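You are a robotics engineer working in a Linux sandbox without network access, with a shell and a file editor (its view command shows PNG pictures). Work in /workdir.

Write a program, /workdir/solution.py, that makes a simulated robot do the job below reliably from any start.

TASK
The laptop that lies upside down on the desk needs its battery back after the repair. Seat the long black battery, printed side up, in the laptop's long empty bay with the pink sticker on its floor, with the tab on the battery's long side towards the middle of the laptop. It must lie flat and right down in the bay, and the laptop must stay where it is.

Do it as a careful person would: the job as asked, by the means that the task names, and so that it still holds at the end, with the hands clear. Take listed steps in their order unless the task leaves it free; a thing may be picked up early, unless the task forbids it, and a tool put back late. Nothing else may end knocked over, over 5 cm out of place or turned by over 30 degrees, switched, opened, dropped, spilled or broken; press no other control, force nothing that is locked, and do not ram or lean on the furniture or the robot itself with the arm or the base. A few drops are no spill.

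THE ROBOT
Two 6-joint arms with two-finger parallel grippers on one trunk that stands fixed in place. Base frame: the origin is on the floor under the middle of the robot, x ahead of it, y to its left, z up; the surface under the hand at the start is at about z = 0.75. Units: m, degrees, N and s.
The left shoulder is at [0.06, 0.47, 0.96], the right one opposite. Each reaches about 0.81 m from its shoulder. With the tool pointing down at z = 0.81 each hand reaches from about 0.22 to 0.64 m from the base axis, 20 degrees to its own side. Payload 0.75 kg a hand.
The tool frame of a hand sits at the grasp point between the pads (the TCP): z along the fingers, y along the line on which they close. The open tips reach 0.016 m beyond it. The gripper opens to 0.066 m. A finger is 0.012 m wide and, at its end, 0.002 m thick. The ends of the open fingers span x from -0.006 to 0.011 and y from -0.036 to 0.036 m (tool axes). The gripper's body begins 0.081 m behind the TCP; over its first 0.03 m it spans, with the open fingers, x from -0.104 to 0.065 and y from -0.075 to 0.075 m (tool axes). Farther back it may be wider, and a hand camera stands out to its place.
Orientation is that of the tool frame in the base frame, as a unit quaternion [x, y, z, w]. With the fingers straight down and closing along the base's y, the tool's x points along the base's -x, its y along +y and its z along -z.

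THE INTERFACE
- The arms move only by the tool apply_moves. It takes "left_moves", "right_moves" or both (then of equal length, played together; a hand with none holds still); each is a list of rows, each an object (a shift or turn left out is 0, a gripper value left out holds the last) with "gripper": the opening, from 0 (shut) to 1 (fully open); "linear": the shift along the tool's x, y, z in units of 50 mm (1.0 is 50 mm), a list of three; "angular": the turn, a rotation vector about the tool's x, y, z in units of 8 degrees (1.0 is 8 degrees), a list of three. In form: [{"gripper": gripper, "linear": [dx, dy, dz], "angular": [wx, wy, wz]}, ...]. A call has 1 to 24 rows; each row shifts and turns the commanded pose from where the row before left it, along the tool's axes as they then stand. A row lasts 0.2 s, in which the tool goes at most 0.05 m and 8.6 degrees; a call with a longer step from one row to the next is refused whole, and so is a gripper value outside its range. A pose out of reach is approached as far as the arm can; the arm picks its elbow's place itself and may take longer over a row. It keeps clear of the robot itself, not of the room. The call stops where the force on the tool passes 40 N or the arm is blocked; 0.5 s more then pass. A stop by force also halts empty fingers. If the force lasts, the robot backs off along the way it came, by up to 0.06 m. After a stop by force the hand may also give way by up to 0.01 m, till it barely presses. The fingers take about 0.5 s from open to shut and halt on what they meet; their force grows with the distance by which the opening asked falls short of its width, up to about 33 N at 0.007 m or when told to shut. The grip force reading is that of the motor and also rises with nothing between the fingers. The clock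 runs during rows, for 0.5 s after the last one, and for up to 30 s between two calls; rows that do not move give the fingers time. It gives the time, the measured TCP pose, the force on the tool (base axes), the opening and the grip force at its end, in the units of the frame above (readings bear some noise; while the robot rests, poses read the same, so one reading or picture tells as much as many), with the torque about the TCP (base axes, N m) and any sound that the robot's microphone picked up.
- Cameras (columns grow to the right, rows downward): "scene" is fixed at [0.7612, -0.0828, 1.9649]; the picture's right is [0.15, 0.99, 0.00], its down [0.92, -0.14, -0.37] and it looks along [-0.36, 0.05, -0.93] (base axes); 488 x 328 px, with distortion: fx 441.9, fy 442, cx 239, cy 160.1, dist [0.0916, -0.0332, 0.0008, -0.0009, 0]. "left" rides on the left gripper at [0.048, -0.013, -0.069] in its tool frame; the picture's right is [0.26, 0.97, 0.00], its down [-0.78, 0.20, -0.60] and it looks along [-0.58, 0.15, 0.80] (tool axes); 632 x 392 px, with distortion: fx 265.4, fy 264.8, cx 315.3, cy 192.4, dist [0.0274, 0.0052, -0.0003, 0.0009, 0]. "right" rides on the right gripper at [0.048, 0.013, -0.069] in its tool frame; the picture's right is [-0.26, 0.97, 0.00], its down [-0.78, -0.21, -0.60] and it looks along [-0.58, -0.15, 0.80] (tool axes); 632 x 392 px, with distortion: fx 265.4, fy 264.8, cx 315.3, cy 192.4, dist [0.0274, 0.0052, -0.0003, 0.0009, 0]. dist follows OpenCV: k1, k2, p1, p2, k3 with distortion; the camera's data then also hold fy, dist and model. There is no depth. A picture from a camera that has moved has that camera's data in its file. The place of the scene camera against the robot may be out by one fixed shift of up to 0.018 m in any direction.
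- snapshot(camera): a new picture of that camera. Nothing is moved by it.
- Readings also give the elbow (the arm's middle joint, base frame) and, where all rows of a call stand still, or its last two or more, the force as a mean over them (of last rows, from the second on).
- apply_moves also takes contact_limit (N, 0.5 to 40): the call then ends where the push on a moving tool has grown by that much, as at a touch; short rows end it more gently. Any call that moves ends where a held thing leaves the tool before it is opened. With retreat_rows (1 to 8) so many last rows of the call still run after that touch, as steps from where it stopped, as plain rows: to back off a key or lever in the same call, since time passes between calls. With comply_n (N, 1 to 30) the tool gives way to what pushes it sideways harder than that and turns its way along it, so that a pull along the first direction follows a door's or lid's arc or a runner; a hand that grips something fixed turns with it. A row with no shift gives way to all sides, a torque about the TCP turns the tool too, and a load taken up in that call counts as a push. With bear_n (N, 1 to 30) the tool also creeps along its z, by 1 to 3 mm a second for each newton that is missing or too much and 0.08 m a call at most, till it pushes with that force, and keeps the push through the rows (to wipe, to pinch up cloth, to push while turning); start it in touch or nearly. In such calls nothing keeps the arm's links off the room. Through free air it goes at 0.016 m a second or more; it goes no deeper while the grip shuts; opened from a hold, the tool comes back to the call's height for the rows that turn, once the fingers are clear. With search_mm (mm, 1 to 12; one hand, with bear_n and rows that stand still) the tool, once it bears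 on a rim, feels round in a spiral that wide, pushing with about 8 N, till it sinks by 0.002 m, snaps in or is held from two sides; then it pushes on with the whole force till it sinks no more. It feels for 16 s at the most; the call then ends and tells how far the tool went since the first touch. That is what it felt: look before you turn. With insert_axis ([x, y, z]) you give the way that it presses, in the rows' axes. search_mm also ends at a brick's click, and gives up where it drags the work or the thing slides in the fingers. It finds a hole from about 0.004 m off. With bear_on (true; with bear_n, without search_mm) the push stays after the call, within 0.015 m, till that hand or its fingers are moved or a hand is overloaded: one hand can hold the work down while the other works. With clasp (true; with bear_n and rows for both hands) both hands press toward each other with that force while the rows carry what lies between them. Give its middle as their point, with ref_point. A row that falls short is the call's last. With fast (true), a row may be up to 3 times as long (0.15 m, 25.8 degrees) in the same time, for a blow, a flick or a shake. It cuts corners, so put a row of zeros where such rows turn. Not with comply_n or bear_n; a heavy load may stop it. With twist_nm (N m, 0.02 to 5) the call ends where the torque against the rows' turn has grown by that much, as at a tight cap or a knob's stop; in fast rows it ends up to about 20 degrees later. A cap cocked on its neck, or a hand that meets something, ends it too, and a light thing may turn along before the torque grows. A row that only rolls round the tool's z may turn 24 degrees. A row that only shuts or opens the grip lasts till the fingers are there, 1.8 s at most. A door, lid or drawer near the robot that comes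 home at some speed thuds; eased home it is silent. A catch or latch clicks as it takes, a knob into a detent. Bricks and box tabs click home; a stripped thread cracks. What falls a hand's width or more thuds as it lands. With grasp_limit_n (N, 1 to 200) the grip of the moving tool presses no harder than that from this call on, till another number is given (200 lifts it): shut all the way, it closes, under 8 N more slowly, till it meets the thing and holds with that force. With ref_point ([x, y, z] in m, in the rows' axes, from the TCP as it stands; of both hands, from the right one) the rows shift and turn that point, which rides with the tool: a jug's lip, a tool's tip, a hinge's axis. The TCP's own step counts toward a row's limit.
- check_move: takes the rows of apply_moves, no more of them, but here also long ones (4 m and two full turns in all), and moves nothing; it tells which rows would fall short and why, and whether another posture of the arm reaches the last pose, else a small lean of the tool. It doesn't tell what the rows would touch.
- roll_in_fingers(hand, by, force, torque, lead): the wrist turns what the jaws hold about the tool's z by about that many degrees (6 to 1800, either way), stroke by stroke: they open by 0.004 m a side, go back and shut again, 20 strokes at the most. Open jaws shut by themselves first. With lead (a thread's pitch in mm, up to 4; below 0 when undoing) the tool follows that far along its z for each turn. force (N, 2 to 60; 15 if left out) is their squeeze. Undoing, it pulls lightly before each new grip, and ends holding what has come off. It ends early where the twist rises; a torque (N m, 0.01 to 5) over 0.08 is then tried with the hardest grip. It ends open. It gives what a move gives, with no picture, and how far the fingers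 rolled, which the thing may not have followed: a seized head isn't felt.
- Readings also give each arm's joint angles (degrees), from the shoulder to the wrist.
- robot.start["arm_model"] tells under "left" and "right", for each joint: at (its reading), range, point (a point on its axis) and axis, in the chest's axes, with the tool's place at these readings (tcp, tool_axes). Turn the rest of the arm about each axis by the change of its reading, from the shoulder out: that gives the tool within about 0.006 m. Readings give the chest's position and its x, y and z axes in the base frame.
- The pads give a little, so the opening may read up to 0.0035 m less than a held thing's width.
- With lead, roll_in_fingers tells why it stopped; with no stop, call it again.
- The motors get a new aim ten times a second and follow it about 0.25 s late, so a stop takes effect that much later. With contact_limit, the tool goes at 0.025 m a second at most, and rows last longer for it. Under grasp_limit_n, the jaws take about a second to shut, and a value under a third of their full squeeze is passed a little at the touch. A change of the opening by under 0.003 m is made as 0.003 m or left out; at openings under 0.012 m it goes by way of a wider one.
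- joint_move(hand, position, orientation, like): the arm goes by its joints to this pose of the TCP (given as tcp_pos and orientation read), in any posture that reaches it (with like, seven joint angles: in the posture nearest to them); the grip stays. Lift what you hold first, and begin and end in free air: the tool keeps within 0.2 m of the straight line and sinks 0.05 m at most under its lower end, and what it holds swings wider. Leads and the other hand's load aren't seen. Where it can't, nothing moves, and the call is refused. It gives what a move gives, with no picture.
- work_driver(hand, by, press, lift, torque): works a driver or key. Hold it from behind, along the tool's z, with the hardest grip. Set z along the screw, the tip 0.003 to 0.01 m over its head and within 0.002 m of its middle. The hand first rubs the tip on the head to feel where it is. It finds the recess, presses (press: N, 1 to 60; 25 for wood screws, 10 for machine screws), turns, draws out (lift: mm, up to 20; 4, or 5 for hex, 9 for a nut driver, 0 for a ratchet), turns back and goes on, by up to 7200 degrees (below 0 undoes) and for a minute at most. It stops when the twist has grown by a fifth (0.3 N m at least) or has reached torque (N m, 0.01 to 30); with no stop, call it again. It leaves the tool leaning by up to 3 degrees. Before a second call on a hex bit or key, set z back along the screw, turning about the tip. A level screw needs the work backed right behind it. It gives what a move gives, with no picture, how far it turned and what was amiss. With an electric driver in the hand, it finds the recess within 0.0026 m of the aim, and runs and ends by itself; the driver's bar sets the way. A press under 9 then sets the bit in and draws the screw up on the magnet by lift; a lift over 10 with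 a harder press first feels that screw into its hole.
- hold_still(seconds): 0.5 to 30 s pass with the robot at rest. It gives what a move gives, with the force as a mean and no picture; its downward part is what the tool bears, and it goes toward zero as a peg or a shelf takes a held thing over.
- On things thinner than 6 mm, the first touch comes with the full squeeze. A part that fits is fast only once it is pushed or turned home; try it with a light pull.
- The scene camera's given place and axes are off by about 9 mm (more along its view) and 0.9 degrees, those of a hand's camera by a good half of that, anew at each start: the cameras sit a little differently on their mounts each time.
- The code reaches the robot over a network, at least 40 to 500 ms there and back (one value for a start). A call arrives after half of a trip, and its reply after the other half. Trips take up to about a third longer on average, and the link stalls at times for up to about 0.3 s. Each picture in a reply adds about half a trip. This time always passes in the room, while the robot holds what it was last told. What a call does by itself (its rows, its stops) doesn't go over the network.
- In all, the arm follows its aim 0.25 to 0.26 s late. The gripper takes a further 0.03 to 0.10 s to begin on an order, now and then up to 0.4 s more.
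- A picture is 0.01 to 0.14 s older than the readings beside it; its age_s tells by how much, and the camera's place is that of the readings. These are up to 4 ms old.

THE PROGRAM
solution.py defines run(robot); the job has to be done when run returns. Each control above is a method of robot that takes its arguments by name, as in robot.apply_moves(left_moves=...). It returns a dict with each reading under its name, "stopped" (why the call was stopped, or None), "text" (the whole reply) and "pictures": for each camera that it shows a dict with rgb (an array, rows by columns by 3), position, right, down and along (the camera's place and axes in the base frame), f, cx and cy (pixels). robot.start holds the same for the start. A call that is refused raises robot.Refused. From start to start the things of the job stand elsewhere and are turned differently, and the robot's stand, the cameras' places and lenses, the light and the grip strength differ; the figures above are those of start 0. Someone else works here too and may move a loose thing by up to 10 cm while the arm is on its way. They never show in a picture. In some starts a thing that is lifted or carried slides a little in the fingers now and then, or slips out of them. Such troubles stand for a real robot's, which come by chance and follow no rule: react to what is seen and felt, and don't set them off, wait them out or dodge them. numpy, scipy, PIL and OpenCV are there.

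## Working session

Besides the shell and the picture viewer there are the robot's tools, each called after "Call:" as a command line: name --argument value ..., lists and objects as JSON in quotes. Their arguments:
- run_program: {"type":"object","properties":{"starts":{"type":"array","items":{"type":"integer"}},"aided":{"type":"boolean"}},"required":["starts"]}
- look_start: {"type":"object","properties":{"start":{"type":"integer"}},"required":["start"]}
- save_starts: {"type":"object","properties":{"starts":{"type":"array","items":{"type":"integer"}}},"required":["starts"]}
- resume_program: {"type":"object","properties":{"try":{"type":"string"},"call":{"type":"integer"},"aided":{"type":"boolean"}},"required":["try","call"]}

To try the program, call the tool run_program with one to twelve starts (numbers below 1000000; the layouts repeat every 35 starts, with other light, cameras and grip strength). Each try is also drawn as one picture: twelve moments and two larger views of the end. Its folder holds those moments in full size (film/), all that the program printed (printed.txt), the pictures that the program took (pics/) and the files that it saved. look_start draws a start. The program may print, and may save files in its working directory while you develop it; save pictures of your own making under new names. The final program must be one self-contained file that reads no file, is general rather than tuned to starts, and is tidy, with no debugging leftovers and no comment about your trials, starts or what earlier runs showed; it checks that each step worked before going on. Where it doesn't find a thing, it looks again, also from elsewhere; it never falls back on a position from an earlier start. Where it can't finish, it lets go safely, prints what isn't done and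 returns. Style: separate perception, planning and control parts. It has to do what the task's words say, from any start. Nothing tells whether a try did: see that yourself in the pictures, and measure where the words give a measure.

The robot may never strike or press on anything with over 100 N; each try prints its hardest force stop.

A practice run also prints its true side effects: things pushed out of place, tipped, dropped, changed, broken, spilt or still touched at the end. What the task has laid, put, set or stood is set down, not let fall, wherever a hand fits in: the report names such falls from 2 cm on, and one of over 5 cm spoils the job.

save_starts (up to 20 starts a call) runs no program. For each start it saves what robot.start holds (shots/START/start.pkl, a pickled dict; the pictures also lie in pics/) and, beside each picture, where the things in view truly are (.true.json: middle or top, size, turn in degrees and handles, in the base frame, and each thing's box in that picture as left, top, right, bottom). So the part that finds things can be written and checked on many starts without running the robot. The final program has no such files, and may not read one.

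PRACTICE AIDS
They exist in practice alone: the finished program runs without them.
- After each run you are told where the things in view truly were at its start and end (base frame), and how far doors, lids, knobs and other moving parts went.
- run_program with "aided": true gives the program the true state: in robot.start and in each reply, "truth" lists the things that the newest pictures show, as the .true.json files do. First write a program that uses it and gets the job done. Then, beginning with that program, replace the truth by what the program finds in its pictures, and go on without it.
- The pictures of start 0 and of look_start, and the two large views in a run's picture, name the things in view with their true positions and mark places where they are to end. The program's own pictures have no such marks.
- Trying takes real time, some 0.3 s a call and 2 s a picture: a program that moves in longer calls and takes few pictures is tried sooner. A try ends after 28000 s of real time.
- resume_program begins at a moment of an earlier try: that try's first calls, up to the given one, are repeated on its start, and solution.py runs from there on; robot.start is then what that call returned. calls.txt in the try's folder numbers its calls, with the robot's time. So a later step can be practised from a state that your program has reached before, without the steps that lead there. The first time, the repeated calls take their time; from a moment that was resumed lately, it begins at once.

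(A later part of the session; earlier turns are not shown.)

```bash
cd /workdir && cat src/30_control.py src/40_planning.py
```

```text
# =============================================================================
# Control
# =============================================================================

class Setback(Exception):
    """A step did not work; the job looks at how things lie and tries again."""


class Kinematics:
    """An arm's six moving joints, from the model that the robot gives."""
    MOVING = [0, 1, 3, 4, 5, 6]
    SHOULDER, ELBOW, ROLL = 1, 2, 5

    def __init__(self, model, chest):
        self.rest = np.radians(model["at"])[self.MOVING]
        self.limits = np.radians(model["range"])[self.MOVING] + np.radians([5, -5])
        self.limits[self.ELBOW, 0] = np.radians(32)             # stay short of full stretch
        self.points = transform(chest, model["point"])[self.MOVING]
        axes = np.array(model["axis"])[self.MOVING] @ chest[:3, :3].T
        self.axes = axes / np.linalg.norm(axes, axis=1, keepdims=True)
        self.rest_tool = chest @ pose(model["tcp"], Rotation.from_matrix(np.transpose(model["tool_axes"])).as_matrix())
        self.shoulder = self.points[self.SHOULDER]

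    def forward(self, joints):
        """The tool's pose and its Jacobian."""
        chain, axes, points = np.eye(4), [], []
        rotations = Rotation.from_rotvec(self.axes * (joints - self.rest)[:, None]).as_matrix()
        for axis, point, rotation in zip(self.axes, self.points, rotations):
            axes.append(chain[:3, :3] @ axis)
            points.append(transform(chain, point))
            chain = chain @ pose(point - rotation @ point, rotation)
        tool = chain @ self.rest_tool
        return tool, np.hstack([np.cross(axes, tool[:3, 3] - points), axes]).T

    def follow(self, target, joints):
        """The joints nearest to `joints` that bring the tool to `target`, and whether they do."""
        joints = joints.copy()
        for _ in range(30):
            tool, jacobian = self.forward(joints)
            error = difference(target, tool)
            if np.abs(error).max() < 1e-6:
                return joints, True
            step = np.linalg.solve(jacobian.T @ jacobian + 1e-5 * np.eye(6), jacobian.T @ error)
            joints += step * min(1.0, 0.4 / np.abs(step).max())
        return joints, False

    def solve(self, target):
        """Joints within the limits for a pose, in the posture that the arm started in; else None."""
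        seed = self.rest.copy()
        headings = [np.arctan2(*(each[:2, 3] - self.shoulder[:2])[::-1]) for each in (target, self.rest_tool)]
        seed[0] += self.axes[0, 2] * (headings[0] - headings[1])
        tool, jacobian = self.forward(seed)
        seed[self.ROLL] += difference(target, tool)[3:] @ jacobian[3:, self.ROLL]
        joints, reached = self.follow(target, seed)
        joints = (joints + np.pi) % (2 * np.pi) - np.pi
        return joints if reached and np.all((joints > self.limits[:, 0]) & (joints < self.limits[:, 1])) else None


class Lag:
    """How far each joint comes to rest from its aim, learned as the arm moves.

    The shoulder has so much friction that it needs one figure for each direction
    (1 lowers the arm).  The figures are bounded, so a blocked hand never pushes hard.
    """
    STILL = np.radians(0.04)
    BOUND = np.radians(1.5)
    SHOULDER_BOUNDS = {1: np.radians((-1.2, 0.6)), -1: np.radians((0.6, 3.2))}
    LOAD_SAG = np.radians(0.5)

    def __init__(self):
        self.joints = np.zeros(6)
        self.shoulder = {1: np.radians(-0.6), -1: np.radians(1.8)}
        self.loaded = False

    def direction(self, change):
        shoulder = change[Kinematics.SHOULDER]
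        return int(np.sign(shoulder)) if abs(shoulder) > self.STILL else 0

    def expected(self, direction):
        lag = self.joints.copy()
        lag[Kinematics.SHOULDER] = self.shoulder.get(direction, np.mean(list(self.shoulder.values())))
        lag[Kinematics.SHOULDER] += self.LOAD_SAG * self.loaded
        return lag

    def learn(self, observed, direction):
        surprise = np.clip(0.6 * (observed - self.expected(direction)), -0.015, 0.015)
        self.joints = np.clip(self.joints + surprise, -self.BOUND, self.BOUND)
        if direction:
            self.shoulder[direction] = np.clip(self.shoulder[direction] + surprise[Kinematics.SHOULDER],
                                               *self.SHOULDER_BOUNDS[direction])


class Hand:
    """One arm with its gripper and camera.

    The motors misread the tool's tilt and height.  Poses that this class takes
    and gives are corrected for that, by what level() last learned from a picture.
    """
    OPEN_WIDTH = 0.066
    LEAST_BEND, EASY_BEND = 40, 52      # the straighter the elbow, the more its friction reads as a force
    MAX_ROWS, ROW_SHIFT, ROW_TURN = 24, 0.05, np.radians(8)

    def __init__(self, robot, side):
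        self.robot, self.side, self.reading = robot, side, robot.start
        chest = pose(robot.start["chest position"], np.transpose(robot.start["chest axes"]))
        self.arm = Kinematics(robot.start["arm_model"][side], chest)
        self.lag = Lag()
        self.misreading = np.zeros(6)
        self.held = None            # the battery's pose in the tool, while it is held
        self.heard = ""             # the sounds during its moves, since this was last cleared
        self._take(robot.start)
        self.aim, self.goal_joints = self.read, self._joints()
        self.first_view = View(robot.start["pictures"][side])
        self.nominal_mount = inverse(self.first_view.pose) @ self.read
        self.finger_views = []
        self._prepare(self.first_view, calibrate=True)

    # ----- State

    def _take(self, reading):
        self.reading = reading
        self.heard += str(reading.get("heard") or "")
        self.read = pose(reading[f"{self.side}_tcp_pos"],
                         Rotation.from_quat(reading[f"{self.side}_orientation"]).as_matrix())

    @property
    def tool(self):
        return displaced(self.read, self.misreading)

    @property
    def opening(self):
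        return self.reading[f"{self.side}_grip_width"]

    @property
    def is_open(self):
        return self.opening > self.OPEN_WIDTH - 2 * MM

    @property
    def stopped(self):
        """Whether the last move was cut short."""
        return bool(self.reading.get("stopped")) or "commanded pose is now the measured" in self.reading.get("text", "")

    @property
    def downward_push(self):
        return self.reading[f"{self.side}_ft_force"][2]

    def _joints(self):
        return self.arm.follow(self.read, np.radians(self.reading[f"{self.side}_joint angles"])[self.arm.MOVING])[0]

    def bend(self, *targets):
        """The elbow's least bend in degrees at these poses, up to EASY_BEND; 0 if one is out of reach."""
        least = self.EASY_BEND
        for target in targets:
            joints = self.arm.solve(displaced(target, -self.misreading))
            if joints is None:
                return 0
            least = min(least, np.degrees(joints[self.arm.ELBOW]))
        return least

    def reaches(self, *targets):
        return self.bend(*targets) >= self.LEAST_BEND

    # ----- Camera

    def look(self, calibrate=False):
        """A new picture; with `calibrate`, the open fingers in it also refine the camera's mount."""
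        view = View(self.robot.snapshot(camera=self.side)["pictures"][self.side])
        self.read = view.pose @ self.nominal_mount
        return self._prepare(view, calibrate)

    def _prepare(self, view, calibrate):
        if calibrate and self.is_open or not self.finger_views:
            self.finger_views = self.finger_views[-3:] + [view]
            self.mount = locate_fingers(self.finger_views, self.nominal_mount, self.opening)
        view.pose = self.tool @ inverse(self.mount)
        hide_fingers(view, self.mount, self.opening, 5)
        return view

    def level(self, view, in_camera, model):
        """Learn the misreading from a thing that lies flat on the desk."""
        up = (view.pose @ in_camera)[:3, 2]
        righting = twist_pose(np.r_[0, 0, 0, np.cross(up, (0, 0, 1))])
        self.misreading[3:] = rotation_vector(righting @ twist_pose(self.misreading))
        self.misreading[2] += model.height - (self.tool @ inverse(self.mount) @ in_camera)[2, 3]
        view.pose = self.tool @ inverse(self.mount)

    # ----- Motion

    def move(self, target, pace=20 * MM, touching=False):
        """Go straight to a pose, by at most `pace` a row.

        The arm is soft, so a `touching` move to a pose inside a thing pushes on it, by about 1 N a mm.
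        """
        for slowing in (1, 2, 4):       # at full stretch, the joints' friction alone can stop a move
            aimed, direction = self._go(self._joints(), displaced(target, -self.misreading), pace / slowing)
            if touching:
                return
            if not self.stopped:
                return self.lag.learn(self._joints() - aimed, direction)
        raise Setback(f"the {self.side} arm is blocked")

    def push_on(self, shift, pace=2 * MM):
        """Shift the goal of a touching move, without letting up on the push."""
        self._go(self.goal_joints, pose(shift) @ self.arm.forward(self.goal_joints)[0], pace)

    def _go(self, start_joints, goal, pace):
        """Follow a straight line, aiming off by the lag; returns the joints' last aim and the shoulder's direction."""
        goal_joints = self.arm.solve(goal)
        if goal_joints is None:
            raise Setback(f"the {self.side} arm can't reach the next pose")
        start = self.arm.forward(start_joints)[0][:3, 3]
        shift, swing = goal[:3, 3] - start, goal_joints - start_joints
        count = int(max(np.linalg.norm(shift) / pace, np.abs(swing).max() / np.radians(pace / MM / 4.5))) + 1
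        aims, joints, direction = [], start_joints, 0
        self.goal_joints, self.lag.loaded = goal_joints, self.held is not None
        for share in np.arange(1, count + 1) / count:
            blend = start_joints + share * swing
            waypoint = pose(start + share * shift, self.arm.forward(blend)[0][:3, :3])
            previous, joints = joints, self.arm.follow(waypoint, blend)[0]
            direction = self.lag.direction((joints - previous) * count)
            aims.append(joints - self.lag.expected(direction))
        self._run(self._rows([self.arm.forward(aim)[0] for aim in aims]))
        return aims[-1], direction

    def settle(self, target, tolerance, pace=20 * MM):
        """Go to a pose and correct until the readings agree with it."""
        for _ in range(3):
            self.move(target, pace)
            if is_near(self.tool, target, tolerance):
                break

    def set_grip(self, width):
        self.held = None
        self._run([{"gripper": width / self.OPEN_WIDTH}] * 2)

    def open(self):
        for _ in range(2):
            if not self.is_open:
                self.set_grip(self.OPEN_WIDTH)

    def _rows(self, aims):
        rows, start = [], self.aim
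        for aim in aims:
            change = difference(aim, start)
            parts = int(max(np.linalg.norm(change.reshape(2, 3), axis=1) / (self.ROW_SHIFT, self.ROW_TURN))) + 1
            for _ in range(parts):
                linear, angular = change.reshape(2, 3) @ start[:3, :3] / parts
                rows.append({"linear": (linear / self.ROW_SHIFT).tolist(),
                             "angular": (angular / self.ROW_TURN).tolist()})
                start = displaced(start, change / parts)
        return rows

    def _run(self, rows):
        for first in range(0, len(rows), self.MAX_ROWS):
            batch = rows[first:first + self.MAX_ROWS]
            try:
                self._take(self.robot.apply_moves(**{f"{self.side}_moves": batch}))
            except self.robot.Refused as refusal:
                raise Setback(f"a move was refused: {refusal}") from refusal
            for row in batch:
                self.aim = self.aim @ twist_pose(np.r_[np.multiply(row.get("linear", (0, 0, 0)), self.ROW_SHIFT),
                                                       np.multiply(row.get("angular", (0, 0, 0)), self.ROW_TURN)])
            if self.stopped:
                self.aim, self.lag = self.read, Lag()
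            if self.held is not None and self.opening < np.ptp(BODY_X) - 5 * MM:
                self.held = None
                raise Setback("the battery slipped out of the fingers")
            if self.stopped:
                return


# =============================================================================
# Planning
# =============================================================================

TOOL_DOWN = pose(rotation=np.diag([-1.0, 1.0, -1.0]))
WRIST = (0, 0, -0.2)                                            # in the tool's frame
WORK_CENTRE, WORK_RADIUS = np.array([0.45, 0.0]), 0.38          # the part of the desk that the arms reach
CARRY_HEIGHT = LAPTOP.height + BATTERY_THICKNESS + 14 * MM      # of the battery's printed face
TRAVEL_HEIGHT = DESK_HEIGHT + 0.11                              # of an empty hand
LOOK_HEIGHT, CLOSE_HEIGHT = 0.11, 0.075                         # of a hand that looks, above its grip

# Depths of the fingertips below the printed face.  Only a shallow grip leaves them clear of the bay's rim.
RELAY_DEPTH, SEATING_DEPTH, LEAST_DEPTH = 14 * MM, 10 * MM, 7 * MM


# ----- Grips and viewpoints --------------------------------------------------

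def fingertips_at(x, y, z, lean=0, end=1):
    """The tool pointing down and closing along x, with its fingertips about this point and no lower.

    The camera is towards the +y or -y `end`; the wrist leans that way by `lean` degrees.
    """
    tool = turn("z", -90 * end) @ TOOL_DOWN @ turn("y", -lean) @ pose(-FINGERTIPS)
    return pose((x, y, z - tip_height(tool))) @ tool


def tip_height(tool):
    return transform(tool, TIP_CORNERS)[:, 2].min()


def grip_pose(depth, lean=0, end=1):
    """The tool in the battery's frame, closing across tab and back edge at the centre of mass."""
    return fingertips_at(np.mean(BATTERY_X), -0.7 * MM, -depth, lean, end)


def grip_depth(grip):
    return -tip_height(grip)


def over_laptop(points, bay, margin=0):
    x, y, _ = transform(inverse(bay), points).T
    return ((x > LAPTOP_X[0] - margin) & (x < LAPTOP_X[1] + margin)
            & (y > LAPTOP_Y[0] - margin) & (y < LAPTOP_Y[1] + margin))


def overlaps_laptop(battery, bay, margin=0):
    outline = box_corners(BODY_X, np.linspace(*BATTERY_Y, 15), [0])
    return over_laptop(transform(battery, outline), bay, margin).any()


def clear_grip(grip, battery, bay):
    """The grip, made shallower until the open fingers clear laptop and desk."""
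    shares = np.linspace(0, 1, 8)
    outside = np.vstack([FINGERTIPS + box_corners((-half, half), (-out, out), [-up])
                         for half, out, up in np.outer(shares, (10, 13, 36)) * MM + (5 * MM, 36 * MM, 0)])
    points = transform(battery @ grip, outside)
    ground = np.where(over_laptop(points, bay), LAPTOP.height, DESK_HEIGHT)
    return raised(grip, max(0, (ground + 0.5 * MM - points[:, 2]).max()))


def handling_poses(battery, grip):
    """The tool at the battery where it lies and at carrying height, with room to correct."""
    return [each @ turn("z", yaw) @ grip for yaw in (-6, 6) for each in (battery, at_height(battery, CARRY_HEIGHT))]


def can_take(hand, battery, grip, bay):
    return (grip_depth(clear_grip(grip, battery, bay)) > LEAST_DEPTH + 2 * MM
            and hand.reaches(*handling_poses(battery, grip)))


def seating_lean(hand, bay):
    """The least lean of the wrist that lets the hand work in the bay with an easy bend of its elbow."""
    leans = sorted(range(-26, 27, 2), key=abs)
    return max(leans, key=lambda lean: hand.bend(bay @ entry_pose(5 * MM) @ grip_pose(SEATING_DEPTH, lean)))


def within_reach(hand, tool, pivot):
    """The pose, leaned about `pivot` towards the hand's shoulder until it is easy to reach; None if it is too far."""
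    axis = np.cross((0, 0, 1), hand.arm.shoulder - pivot)
    leans = np.outer(np.radians(np.arange(0, 55, 6)), axis / np.linalg.norm(axis))
    best = max((turned_about(pivot, lean) @ tool for lean in leans), key=hand.bend)
    return best if hand.reaches(best) else None


def viewpoint(hand, thing, grip=None, height=LOOK_HEIGHT, back=0):
    """A pose from which the hand's camera looks along a thing, if possible from above this grip; else None.

    The camera looks in under the hand, so it takes in more of the thing when it is drawn `back`.
    """
    for each in [grip] * (grip is not None) + [grip_pose(SEATING_DEPTH, end=end) for end in (1, -1)]:
        above = raised(at_height(thing, thing[2, 3]) @ each, height)
        tool = within_reach(hand, above @ pose((back, 0, 0)), thing[:3, 3])
        if tool is not None:
            return tool
    return None


def nearest_hand(hands, thing):
    return min(hands, key=lambda hand: np.linalg.norm(hand.arm.shoulder[:2] - thing[:2, 3]))


def parking_pose(hand):
    x, y = hand.arm.shoulder[:2]
    return pose((x + 0.27, 0.92 * y, DESK_HEIGHT + 0.24)) @ TOOL_DOWN


# ----- Getting the battery to the seating hand -------------------------------

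def relay_spots(bay, giver, taker, grip):
    """Places beside the laptop where one hand can lay the battery for the other's grip, best first."""
    def cost(spot, gap):
        wrists = spot[:2, 3], transform(spot @ grip, WRIST)[:2]
        stretch = max(np.linalg.norm(hand.arm.shoulder[:2] - wrist) for hand, wrist in zip((giver, taker), wrists))
        return stretch + 2 * abs(gap - 0.07)

    spots = [(at_height(bay @ pose((LAPTOP_X[0] - gap - np.mean(BATTERY_X), along, 0)), BATTERY.height), gap)
             for gap, along in product((0.07, 0.055), np.arange(-0.26, 0.3, 0.02))]
    spots.sort(key=lambda each: cost(*each))
    return [spot for spot, _ in spots[:12] if taker.reaches(*handling_poses(spot, grip))]


def plan_relay(giver, battery, places, bay):
    """The easiest grip for the giver, and the one of the places where it lays the battery; None if it can't."""
    def ease(plan):
        grip, place = plan
        return giver.bend(*handling_poses(battery, grip), *handling_poses(place, grip))

    grips = [grip_pose(RELAY_DEPTH, lean, end) for lean, end in product((0, -8, 8, -15, 15, -22, 22), (1, -1))]
    best = max(product((grip for grip in grips if can_take(giver, battery, grip, bay)), places), key=ease, default=None)
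    return best if best and ease(best) >= giver.LEAST_BEND else None


def route(start, goal, bay):
    """The battery's poses on its way at carrying height.

    It crosses the laptop's edge end first: should it slip there, it lands aslant but can't roll over.
    """
    start, goal = (at_height(each, CARRY_HEIGHT) for each in (start, goal))
    inside = [over_laptop(each[:3, 3], bay, -0.015) for each in (start, goal)]
    dx, dy, _ = (goal - start)[:3, 3] @ bay[:3, :3]
    if inside[0] == inside[1] or np.hypot(dx, dy) < 0.04:
        return [goal]
    yaw = yaw_of(bay) - np.clip(np.degrees(np.arctan2(dx * np.sign(dy), abs(dy))), -38, 38)
    return [flat_pose(*each[:3, 3], yaw) for each in (start, goal)] + [goal]


def plan_pull(giver, battery, places, bay):
    """For a battery that can't be gripped where it lies: a short shift that helps, and the tool
    with its shut fingertips on the battery's middle; None if there is no such pull."""
    middle = battery[:3, 3]
    inward = np.arctan2(*(giver.arm.shoulder - middle)[1::-1])
    for length, swerve in product((0.05, 0.08, 0.12), np.radians((0, -30, 30, -60, 60, -100, 100))):
        shift = length * np.array([np.cos(inward + swerve), np.sin(inward + swerve), 0])
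        ends = [at_height(pose(share * shift) @ battery, BATTERY.height) for share in (0.7, 1)]
        if ends[1][0, 3] < places[0][0, 3] - 0.02 or any(overlaps_laptop(each, bay) for each in ends):
            continue
        if all(plan_relay(giver, each, places, bay) for each in ends):
            upright = flat_pose(*middle, np.degrees(inward)) @ fingertips_at(0, 0, 0)
            tool = within_reach(giver, upright, middle)
            if tool is not None and giver.reaches(raised(tool, 0.05), pose(shift) @ tool):
                return shift, tool
    return None


# ----- Into the bay (poses in the bay's frame) -------------------------------

ENTRY_TILT = 10                                 # degrees, tab side down
ENTRY_X = BAY_X[1] - 5 * MM                     # of the leading edge
ENTRY_Z, RELEASE_GAP = -6 * MM, 2.5 * MM        # how deep it is steered at most, and how near to that it is let go
APPROACH_X = -7 * MM                            # the battery arrives here; should it slip, it lands tab side down
PUSH_HEIGHT = 6 * MM                            # of fingertips that push the battery about on the rim
FINGER_REACH = 9 * MM                           # from their middle to the fingers' narrow side
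PRISING_WIDTH = 57 * MM                         # the opening that lets the battery's back edge swing up freely
PRISING_STEP = np.array([1.2, 0, -2.5]) * MM
LEADING_EDGE = box_corners(BODY_X[1:], BATTERY_Y, [-BATTERY_THICKNESS])
UNDERSIDE = box_corners(BODY_X, BATTERY_Y, [-BATTERY_THICKNESS])


def entry_pose(height):
    """The tipped battery, with its leading edge at this height over the rim."""
    return pose((ENTRY_X, 0, height)) @ turn("y", ENTRY_TILT) @ pose(-LEADING_EDGE.mean(0))


def entry_error(in_bay):
    """How far the leading edge is off its way, across and along the bay, and its ends' heights, lower first."""
    error = transform(in_bay, LEADING_EDGE) - transform(entry_pose(0), LEADING_EDGE)
    return *np.abs(error[:, :2]).max(0), *np.sort(error[:, 2])


def final_entry_height(grip):
    """As deep as the leading edge may go.  The front fingertip stays out of the notch, where the tab would clamp it."""
    tip = transform(entry_pose(0), (BATTERY_X[1], 0, -grip_depth(grip)))
    return np.clip(0.5 * MM - tip[2], ENTRY_Z, -3.5 * MM)


def next_entry_height(in_bay, final):
    """Where the leading edge goes next: down by stages, into the bay only when lined up, out if it is caught."""
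    across, along, low, high = entry_error(in_bay)
    if high < -1.5 * MM or across < 2.3 * MM and along < 1.1 * MM and low < 5 * MM:
        return final
    return 2.5 * MM if -MM < low < 10 * MM else 6 * MM


def roll_of(in_bay):
    """In degrees; positive with the tab side down."""
    return -np.degrees(np.arcsin(in_bay[2, 0]))


def dips_in(in_bay):
    """Whether the battery lies along the bay, the right way round, with a corner down in it."""
    x, y, z = transform(in_bay, UNDERSIDE).T
    inside = (np.abs(x) < BAY_X[1] + 4 * MM) & (np.abs(y) < BATTERY_Y[1] + 5 * MM) & (z < -4 * MM)
    return abs(yaw_of(in_bay)) < 10 and inside.any()


def is_wedged(in_bay):
    """Whether it has gone in back edge first; it can't go on down from there."""
    return roll_of(in_bay) < -14


def end_on_rim(in_bay):
    """1 or -1 if that end of the battery hasn't gone into the bay, else 0."""
    end = int(np.sign(in_bay[2, 1]))
    return end if transform(in_bay, UNDERSIDE[UNDERSIDE[:, 1] * end >= 0])[:, 2].min() > -4 * MM else 0


def back_on_rim(in_bay):
    return roll_of(in_bay) > 3 and transform(in_bay, UNDERSIDE)[:, 2].max() > 5.5 * MM - BAY_DEPTH


def is_seated(in_bay):
    return dips_in(in_bay) and transform(in_bay, UNDERSIDE)[:, 2].max() < 2.5 * MM - BAY_DEPTH


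def nudge_path(in_bay, overrun, lean):
    """The open hand astride the bay, its back finger pushing the battery forward: start, end and retreat."""
    start, end = (transform(each, (BATTERY_X[0], 0, TAB_Z[0]))[0] + Hand.OPEN_WIDTH / 2 for each in (in_bay, SEATED))
    return [fingertips_at(x, 0, PUSH_HEIGHT, lean) for x in (start - 5 * MM, end + overrun, end - 5 * MM)]


def shove_path(in_bay, overrun, lean):
    """The shut fingers pushing on the end that lies on the rim, along the bay: start, end and retreat."""
    end = end_on_rim(in_bay)
    stop = end * (BATTERY_Y[1] + FINGER_REACH + 12 * MM * max(0, -end * np.tan(np.radians(lean))))
    x, start, _ = transform(in_bay, (0, stop, -BATTERY_THICKNESS / 2))
    return [fingertips_at(x, y, PUSH_HEIGHT, lean)
            for y in (start + end * 6 * MM, stop - end * overrun, stop + end * 5 * MM)]


def prising_pose(in_bay, lean):
    """The hand astride a wedged battery, with its front fingertip on the tab and the other one a little lower."""
    tab = transform(in_bay, (np.mean((BODY_X[1], BATTERY_X[1])), 0, TAB_Z[1]))
    return flat_pose(*tab, yaw_of(in_bay)) @ turn("y", -5) @ fingertips_at(-PRISING_WIDTH / 2, 0, 0, lean)


def press_point(in_bay):
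    """A place on the printed face, towards the end that stands higher."""
    return transform(in_bay, (0, np.clip(4 * in_bay[2, 1], -0.06, 0.06), 0))


# ----- The lock (poses in the bay's frame) -----------------------------------

LOCK_VIEWPOINT = fingertips_at(0.035, 0.09, 0.035)
STROKE_WIDTHS = (16 * MM, 30 * MM, 45 * MM)     # the fingers' opening, as one of them slides the knob


def knob_pose(slid, way, height):
    """The hand tipped so that only the fingertip on the +x or -x side (`way`) comes down on the knob.

    Opening the fingers then slides the knob that way, while the arm keeps still and keeps its push.
    """
    tip = pose((np.mean(KNOB_X) + slid - 1.5 * MM, np.mean(KNOB_Y), height)) @ turn("y", 6 * way)
    return tip @ fingertips_at(-way * (STROKE_WIDTHS[0] / 2 + MM), 0, 0)
```

```bash
cd /workdir && cat src/50_job.py
```

```text
# =============================================================================
# The job
# =============================================================================

class Job:
    FIRM_PUSH = 32.0                # N

    def __init__(self, robot):
        self.robot = robot
        self.hands = [Hand(robot, "left"), Hand(robot, "right")]
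        self.first_views = [View(robot.start["pictures"]["scene"])] + [hand.first_view for hand in self.hands]
        self.bay = None             # pose of the bay
        self.seater = None          # the hand that reaches the bay
        self.lean = 0               # how far its wrist leans there
        self.battery = None         # pose of the battery, where it was last seen
        self.taken_from = {}        # for each hand, a place from which it has picked the battery up
        self.places = None          # its poses on the spot where one hand lays it for the other

    def run(self):
        """Do the steps in turn; returns what is left undone."""
        undone = (self.persist(self.find_laptop, 2)
                  or self.persist(lambda: self.slide_lock(LOCK_OPEN), 3)
                  or self.persist(self.seat_battery, 20))
        problems = [f"the battery isn't seated ({undone})"] if undone else []
        if self.bay is not None:
            undone = self.persist(lambda: self.slide_lock(LOCK_SHUT), 3)
            problems += [f"the battery lock isn't seen to be shut ({undone})"] if undone else []
        for hand in self.hands:
            with suppress(Setback):
                self.park(hand)
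        return problems

    def persist(self, step, attempts):
        """Try a step until it works; returns None then, else the last trouble."""
        for _ in range(attempts):
            try:
                step()
                return None
            except Setback as setback:
                trouble = str(setback)
                print(f"Setback: {trouble}.")
                self.recover()
        return trouble

    def seat_battery(self):
        """Look at how the battery lies and go on from there, until it is seen to be seated."""
        for _ in range(4):
            hand = self.find_battery()
            if can_take(self.seater, self.battery, self.seating_grip, self.bay):
                self.pick_up(self.seater, self.seating_grip)
                self.hook_in()
            elif not dips_in(self.in_bay()):
                self.relay(hand)
                continue
            return self.push_home()
        raise Setback("the battery doesn't come within reach of the seating hand")

    def recover(self):
        """Put a held battery back, open the fingers and get clear."""
        for hand in self.hands:
            if hand.held is not None:
                with suppress(Setback):
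                    self.lift(hand)
                    self.lay_down(hand, self.taken_from[hand.side])
            with suppress(Setback):
                hand.open()
                self.clear_off(hand)

    @property
    def seating_grip(self):
        """With this grip, the hand's camera sees the lettering and the laptop's landmarks at once."""
        return grip_pose(SEATING_DEPTH, self.lean)

    def in_bay(self):
        return inverse(self.bay) @ self.battery

    # ----- Getting about

    def clear_off(self, hand):
        tool = hand.tool
        if tool[2, 3] < TRAVEL_HEIGHT - 0.02:
            target = within_reach(hand, raised(tool, TRAVEL_HEIGHT - tool[2, 3]), tool[:3, 3])
            hand.move(raised(tool, 0.03) if target is None else target, pace=15 * MM)

    def park(self, hand):
        if np.linalg.norm(hand.tool[:3, 3] - parking_pose(hand)[:3, 3]) > 0.04:
            self.clear_off(hand)
            hand.move(parking_pose(hand), pace=35 * MM)

    def travel(self, hand, target):
        """Take an empty hand to a pose well above the desk, with the other hand out of its way."""
        for other in self.hands:
            if other is not hand:
                self.park(other)
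        self.clear_off(hand)
        hand.move(target, pace=35 * MM)

    def look_at(self, hand, thing, grip=None, height=LOOK_HEIGHT, back=0):
        """Bring a hand's camera over a place; returns the view, or None if the place is out of reach."""
        target = viewpoint(hand, thing, grip, height, back)
        if target is None:
            return None
        self.travel(hand, target)
        return hand.look(calibrate=True)

    # ----- Finding things

    def overviews(self):
        """Wide views, ever more thorough: those at hand, the scene with the arms aside, then sweeps."""
        if self.first_views:
            yield self.first_views
        self.first_views = None
        for hand in self.hands:
            self.park(hand)
        yield [View(self.robot.snapshot(camera="scene")["pictures"]["scene"])]
        for (x, heading), hand in product(((0.3, 90), (0.45, 90), (0.42, 20), (0.42, 160)), self.hands):
            view = self.look_at(hand, flat_pose(x, 0.35 * hand.arm.shoulder[1], DESK_HEIGHT, heading), height=0.22)
            if view:
                yield [view]

    def candidates(self, model, pitch):
        for views in self.overviews():
            found = [each for view in views for each in search_plane(view, model, WORK_CENTRE, WORK_RADIUS, pitch, 2)]
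            tried = []
            for guess in best_first(found, 0.62):
                if all(np.linalg.norm(guess[:2, 3] - each) > 0.06 for each in tried):
                    tried.append(guess[:2, 3])
                    yield guess

    def find_laptop(self):
        for guess in self.candidates(LAPTOP, 4 * MM):
            hand = nearest_hand(self.hands, guess)
            view = self.look_at(hand, guess @ pose((0.025, 0.03, 0)))
            fit = view and find_bay(view, guess)
            if fit is not None:
                hand.level(view, fit, LAPTOP)
                self.seater, self.bay = hand, view.pose @ fit
                self.lean = seating_lean(hand, self.bay)
                return
        raise Setback("the laptop wasn't found")

    def battery_guesses(self):
        if self.battery is not None:
            yield self.battery
        yield from self.candidates(BATTERY, 2 * MM)

    def find_battery(self):
        """Get a close look at the battery with the hand that is likely to take it; returns that hand."""
        for guess in self.battery_guesses():
            direct = self.seater.reaches(*handling_poses(guess, self.seating_grip))
            hand = self.seater if direct else nearest_hand(self.hands, guess)
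            for height, back in ((LOOK_HEIGHT, 0.045), (0.19, 0.08)):
                view = self.look_at(hand, guess, height=height, back=back)
                if view and self.sight_battery(hand, view, guess, find_loose):
                    self.first_views = None
                    self.look_closely(hand)
                    return hand
        self.battery = None
        raise Setback("the battery wasn't found")

    def look_closely(self, hand, grip=None):
        view = self.look_at(hand, self.battery, grip, height=CLOSE_HEIGHT, back=0.015)
        if not (view and self.sight_battery(hand, view, self.battery)):
            raise Setback("the battery went out of sight")

    def sight_battery(self, hand, view, guess, finder=track_loose):
        """Locate a battery that isn't held, together with the laptop if it lies on or against that."""
        fit = finder(view, guess)
        if fit is None:
            return False
        seen = view.pose @ fit
        if overlaps_laptop(seen, self.bay, margin=0.025):
            hide_battery(view, fit)
            self.sight_bay(hand, view)
        elif tilt_of(seen) < 9 and abs(seen[2, 3] - BATTERY.height) < 0.02:
            hand.level(view, fit, BATTERY)
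        self.battery = view.pose @ fit
        return True

    def sight_bay(self, hand, view):
        fit = find_bay(view, self.bay)
        if fit is not None:
            hand.level(view, fit, LAPTOP)
            self.bay = view.pose @ fit
        return fit is not None

    # ----- Handling the battery

    def pick_up(self, hand, wanted):
        """Home in on the battery by sight, grip it and lift it to carrying height."""
        def grip():
            found = clear_grip(wanted, self.battery, self.bay)
            if grip_depth(found) < LEAST_DEPTH + 0.5 * MM:
                raise Setback("there is no room for the fingers beside the battery")
            return found

        if not is_near(hand.tool, raised(self.battery @ wanted, CLOSE_HEIGHT), 0.03):
            self.look_closely(hand, wanted)
        for height, tolerance in ((45 * MM, 8 * MM), (20 * MM, 3 * MM), (0, 2 * MM)):
            for _ in range(4):
                before = self.battery
                hand.settle(self.battery @ raised(grip(), height), tolerance)
                if not self.sight_battery(hand, hand.look(calibrate=height > 30 * MM), self.battery):
                    raise Setback("the battery went out of sight")
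                if not is_near(self.battery, before, 12 * MM):
                    raise Setback("the battery has been moved")
                if is_near(hand.tool, self.battery @ raised(grip(), height), tolerance):
                    break
        self.close_on_battery(hand)
        self.lift(hand)
        self.check_grip(hand)

    def close_on_battery(self, hand):
        grip = inverse(self.battery) @ hand.tool
        across, along, _ = transform(grip, FINGERTIPS)
        if abs(across - np.mean(BATTERY_X)) > 5 * MM or abs(along) > 10 * MM or grip_depth(grip) < LEAST_DEPTH:
            raise Setback("the fingers didn't get down beside the battery")
        hand.set_grip(0)
        if abs(hand.opening - np.ptp(BATTERY_X)) > 4.5 * MM:
            raise Setback("the fingers didn't close on the battery's tab")
        hand.held = inverse(grip)
        if hand.side not in self.taken_from or not overlaps_laptop(self.battery, self.bay, margin=0.03):
            self.taken_from[hand.side] = self.battery

    def carry(self, hand, battery, pace=15 * MM, touching=False):
        held = hand.held
        try:
            hand.move(battery @ inverse(held), pace, touching)
        finally:
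            self.battery = hand.tool @ held

    def lift(self, hand):
        target = at_height(hand.tool @ hand.held, CARRY_HEIGHT)
        for _ in range(3):
            self.carry(hand, target, pace=10 * MM)
            if self.battery[2, 3] > CARRY_HEIGHT - 5 * MM:
                return
        raise Setback("the battery didn't come up")

    def check_grip(self, hand):
        """See how the battery sits in the fingers; returns the view."""
        view = hand.look()
        fit = find_held(view, hand.mount @ hand.held)
        if fit is None:
            raise Setback("the battery isn't seen in the fingers")
        hand.held = inverse(hand.mount) @ fit
        self.battery = hand.tool @ hand.held
        hide_battery(view, fit)
        return view

    def ferry(self, hand, goal):
        """Carry the battery to above `goal`."""
        *by_way_of, last = route(self.battery, goal, self.bay)
        for waypoint in by_way_of:
            if hand.reaches(waypoint @ inverse(hand.held)):
                self.carry(hand, waypoint, pace=20 * MM)
        self.carry(hand, last, pace=20 * MM)

    def lay_down(self, hand, place):
        self.ferry(hand, place)
        with suppress(Setback):
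            self.check_grip(hand)
        self.carry(hand, raised(place, 8 * MM), pace=10 * MM)
        self.carry(hand, raised(place, -3 * MM), pace=4 * MM, touching=True)
        hand.open()
        self.battery = place
        self.clear_off(hand)

    def choose_places(self, hand):
        """Find a bare spot for handing over; returns the battery's poses there that the seating hand can take."""
        other = next(each for each in self.hands if each is not self.seater)
        for spot in relay_spots(self.bay, other, self.seater, self.seating_grip):
            view = self.look_at(hand, spot)
            if view:
                hide_battery(view, inverse(view.pose) @ self.battery, margin=20)
                if is_bare(view, spot):
                    reverse = spot @ turn("z", 180)
                    easy = self.seater.bend(*handling_poses(reverse, self.seating_grip)) >= Hand.EASY_BEND
                    return [spot, reverse] if easy else [spot]
        raise Setback("there is no free place that both hands reach")

    def relay(self, finder):
        """Lay the battery where the seating hand can take it, or at least pull it to where it can be gripped."""
        self.places = self.places or self.choose_places(finder)
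        givers = sorted(self.hands, key=lambda hand: hand is not finder)
        for giver in givers:
            plan = plan_relay(giver, self.battery, self.places, self.bay)
            if plan:
                grip, place = plan
                self.pick_up(giver, grip)
                return self.lay_down(giver, place)
        for giver in givers:
            plan = plan_pull(giver, self.battery, self.places, self.bay)
            if plan:
                return self.pull(giver, *plan)
        raise Setback("the battery lies where it can't be gripped")

    def pull(self, hand, shift, tool):
        """Drag the battery over the desk under the shut fingertips."""
        self.travel(hand, raised(tool, 0.05))
        hand.set_grip(0)
        hand.settle(raised(tool, 10 * MM), 3 * MM, pace=10 * MM)
        hand.move(raised(tool, -10 * MM), pace=3 * MM, touching=True)
        hand.push_on(shift, pace=5 * MM)
        self.clear_off(hand)
        hand.open()
        self.battery = pose(shift) @ self.battery

    # ----- Seating it

    def hook_in(self):
        """Steer the tipped battery's leading edge into the bay by sight, and let go."""
        hand = self.seater
        self.ferry(hand, self.bay @ pose((APPROACH_X, 0, 0)))
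        for _ in range(30):
            if not self.sight_bay(hand, self.check_grip(hand)):
                raise Setback("the laptop went out of sight")
            self.battery = hand.tool @ hand.held
            final = final_entry_height(inverse(hand.held))
            if entry_error(self.in_bay())[3] < final + RELEASE_GAP:
                hand.open()
                return
            height = next_entry_height(self.in_bay(), final)
            self.carry(hand, self.bay @ entry_pose(height), pace=3 * MM, touching=height < 0)
        raise Setback("the battery didn't go into the bay")

    def push_home(self):
        """Ease the battery off the rim, press it until it snaps, and see that it is seated."""
        presses = 0
        for attempt in range(12):
            in_bay, overrun = self.inspect(), min(4 + 3 * attempt, 10) * MM
            if not dips_in(in_bay):
                raise Setback("the battery's edge isn't down in the bay")
            if is_seated(in_bay) and (presses > 2 or "snap" in self.seater.heard):
                return
            if is_wedged(in_bay):
                self.prise_up()
                self.hook_in()
            elif end_on_rim(in_bay) and attempt % 3 != 2:
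                self.seater.set_grip(0)
                self.push_along(*shove_path(in_bay, overrun, self.lean))
            elif back_on_rim(in_bay) and attempt % 4 != 3:
                self.push_along(*nudge_path(in_bay, overrun, self.lean))
            else:
                self.press()
                presses += 1
        raise Setback("the battery doesn't go right down")

    def withdraw(self):
        """Lift the fingertips straight off the laptop, then open them."""
        hand = self.seater
        height = tip_height(inverse(self.bay) @ hand.tool)
        if height < 18 * MM:
            hand.move(raised(hand.tool, 24 * MM - height), pace=6 * MM)
            if hand.is_open and tip_height(inverse(self.bay) @ hand.tool) < 10 * MM:
                hand.set_grip(np.ptp(BATTERY_X) - MM)       # frees a fingertip that has jammed in the tab's notch
        hand.open()

    def inspect(self):
        """See from just above, with open fingers, how the battery lies in the bay."""
        hand = self.seater
        self.withdraw()
        hand.move(self.bay @ fingertips_at(0, 0, 28 * MM, self.lean), pace=10 * MM)
        if not self.sight_battery(hand, hand.look(), self.battery):
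            raise Setback("the battery isn't seen in the bay")
        return self.in_bay()

    def push_along(self, start, end, retreat):
        """Push the battery sideways with a fingertip.  Where it stops short of `end`, the arm gives."""
        hand = self.seater
        hand.settle(raised(self.bay @ start, 24 * MM), 3 * MM, pace=10 * MM)
        hand.settle(self.bay @ start, 2 * MM, pace=4 * MM)
        hand.move(self.bay @ end, pace=2 * MM, touching=True)
        hand.move(raised(self.bay @ retreat, 2 * MM), pace=4 * MM, touching=True)

    def prise_up(self):
        """Press on the tab of a wedged battery until its back edge has swung up between the fingers; grip it."""
        hand, tool = self.seater, self.bay @ prising_pose(self.in_bay(), self.lean)
        step = self.bay[:3, :3] @ PRISING_STEP
        hand.set_grip(PRISING_WIDTH)
        hand.settle(raised(tool, 7 * MM), 1.5 * MM, pace=5 * MM)
        hand.move(pose(step) @ tool, pace=2.5 * MM, touching=True)
        for _ in range(8):
            hand.push_on(step)
            if self.sight_battery(hand, hand.look(), self.battery) and roll_of(self.in_bay()) > -4:
                break
        else:
            raise Setback("the wedged battery doesn't come up")
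        hand.set_grip(0)
        if abs(hand.opening - np.ptp(BODY_X)) > 4 * MM:
            raise Setback("the fingers didn't close on the battery")
        hand.held = inverse(hand.tool) @ self.battery
        self.taken_from.setdefault(hand.side, self.battery)
        self.lift(hand)
        self.check_grip(hand)

    def press(self):
        """Press on the printed face with shut fingertips, ever harder until it snaps or the push is firm."""
        hand = self.seater
        tool = self.bay @ fingertips_at(*press_point(self.in_bay()), self.lean)
        hand.set_grip(0)
        hand.settle(raised(tool, 7 * MM), 2.5 * MM, pace=5 * MM)
        hand.heard = ""
        hand.move(raised(tool, -6 * MM), pace=2.5 * MM, touching=True)
        for _ in range(10):
            if "snap" in hand.heard or hand.downward_push > self.FIRM_PUSH or hand.stopped:
                break
            hand.push_on((0, 0, -2.5 * MM))

    # ----- The lock

    def slide_lock(self, goal):
        """Slide the lock's knob until it is seen to stand at `goal`."""
        hand = self.seater
        for depth in (4 * MM, 6 * MM, 9 * MM, None):
            slid = self.sight_knob()
            if abs(slid - goal) < 0.9 * MM:
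                return
            if depth is None:
                raise Setback("the lock's knob doesn't slide")
            way = np.sign(goal - slid)
            hand.set_grip(STROKE_WIDTHS[0])
            hand.settle(self.bay @ knob_pose(slid, way, 7 * MM), 2 * MM, pace=5 * MM)
            hand.move(self.bay @ knob_pose(slid, way, -depth), pace=2.5 * MM, touching=True)
            hand.heard = ""
            for width in STROKE_WIDTHS[1:]:
                if "click" not in hand.heard:
                    hand.set_grip(width)
            self.withdraw()

    def sight_knob(self):
        hand = self.seater
        if np.linalg.norm(transform(inverse(self.bay) @ hand.tool, FINGERTIPS)) > 0.16:
            self.travel(hand, raised(self.bay @ LOCK_VIEWPOINT, 0.05))
        for offset in ((0, 0, 0), (0, -0.012, 0.015), (0.015, 0.02, 0.02)):
            hand.move(self.bay @ pose(offset) @ LOCK_VIEWPOINT)
            view = hand.look()
            if self.battery is not None:
                hide_battery(view, inverse(view.pose) @ self.battery)
            slid = find_knob(view, self.bay) if self.sight_bay(hand, view) else None
            if slid is not None:
                return slid
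        raise Setback("the lock's knob isn't seen")


def run(robot):
    problems = Job(robot).run()
    print(f"Not done: {'; '.join(problems)}." if problems else "The battery is seated and its lock is shut again.")
```

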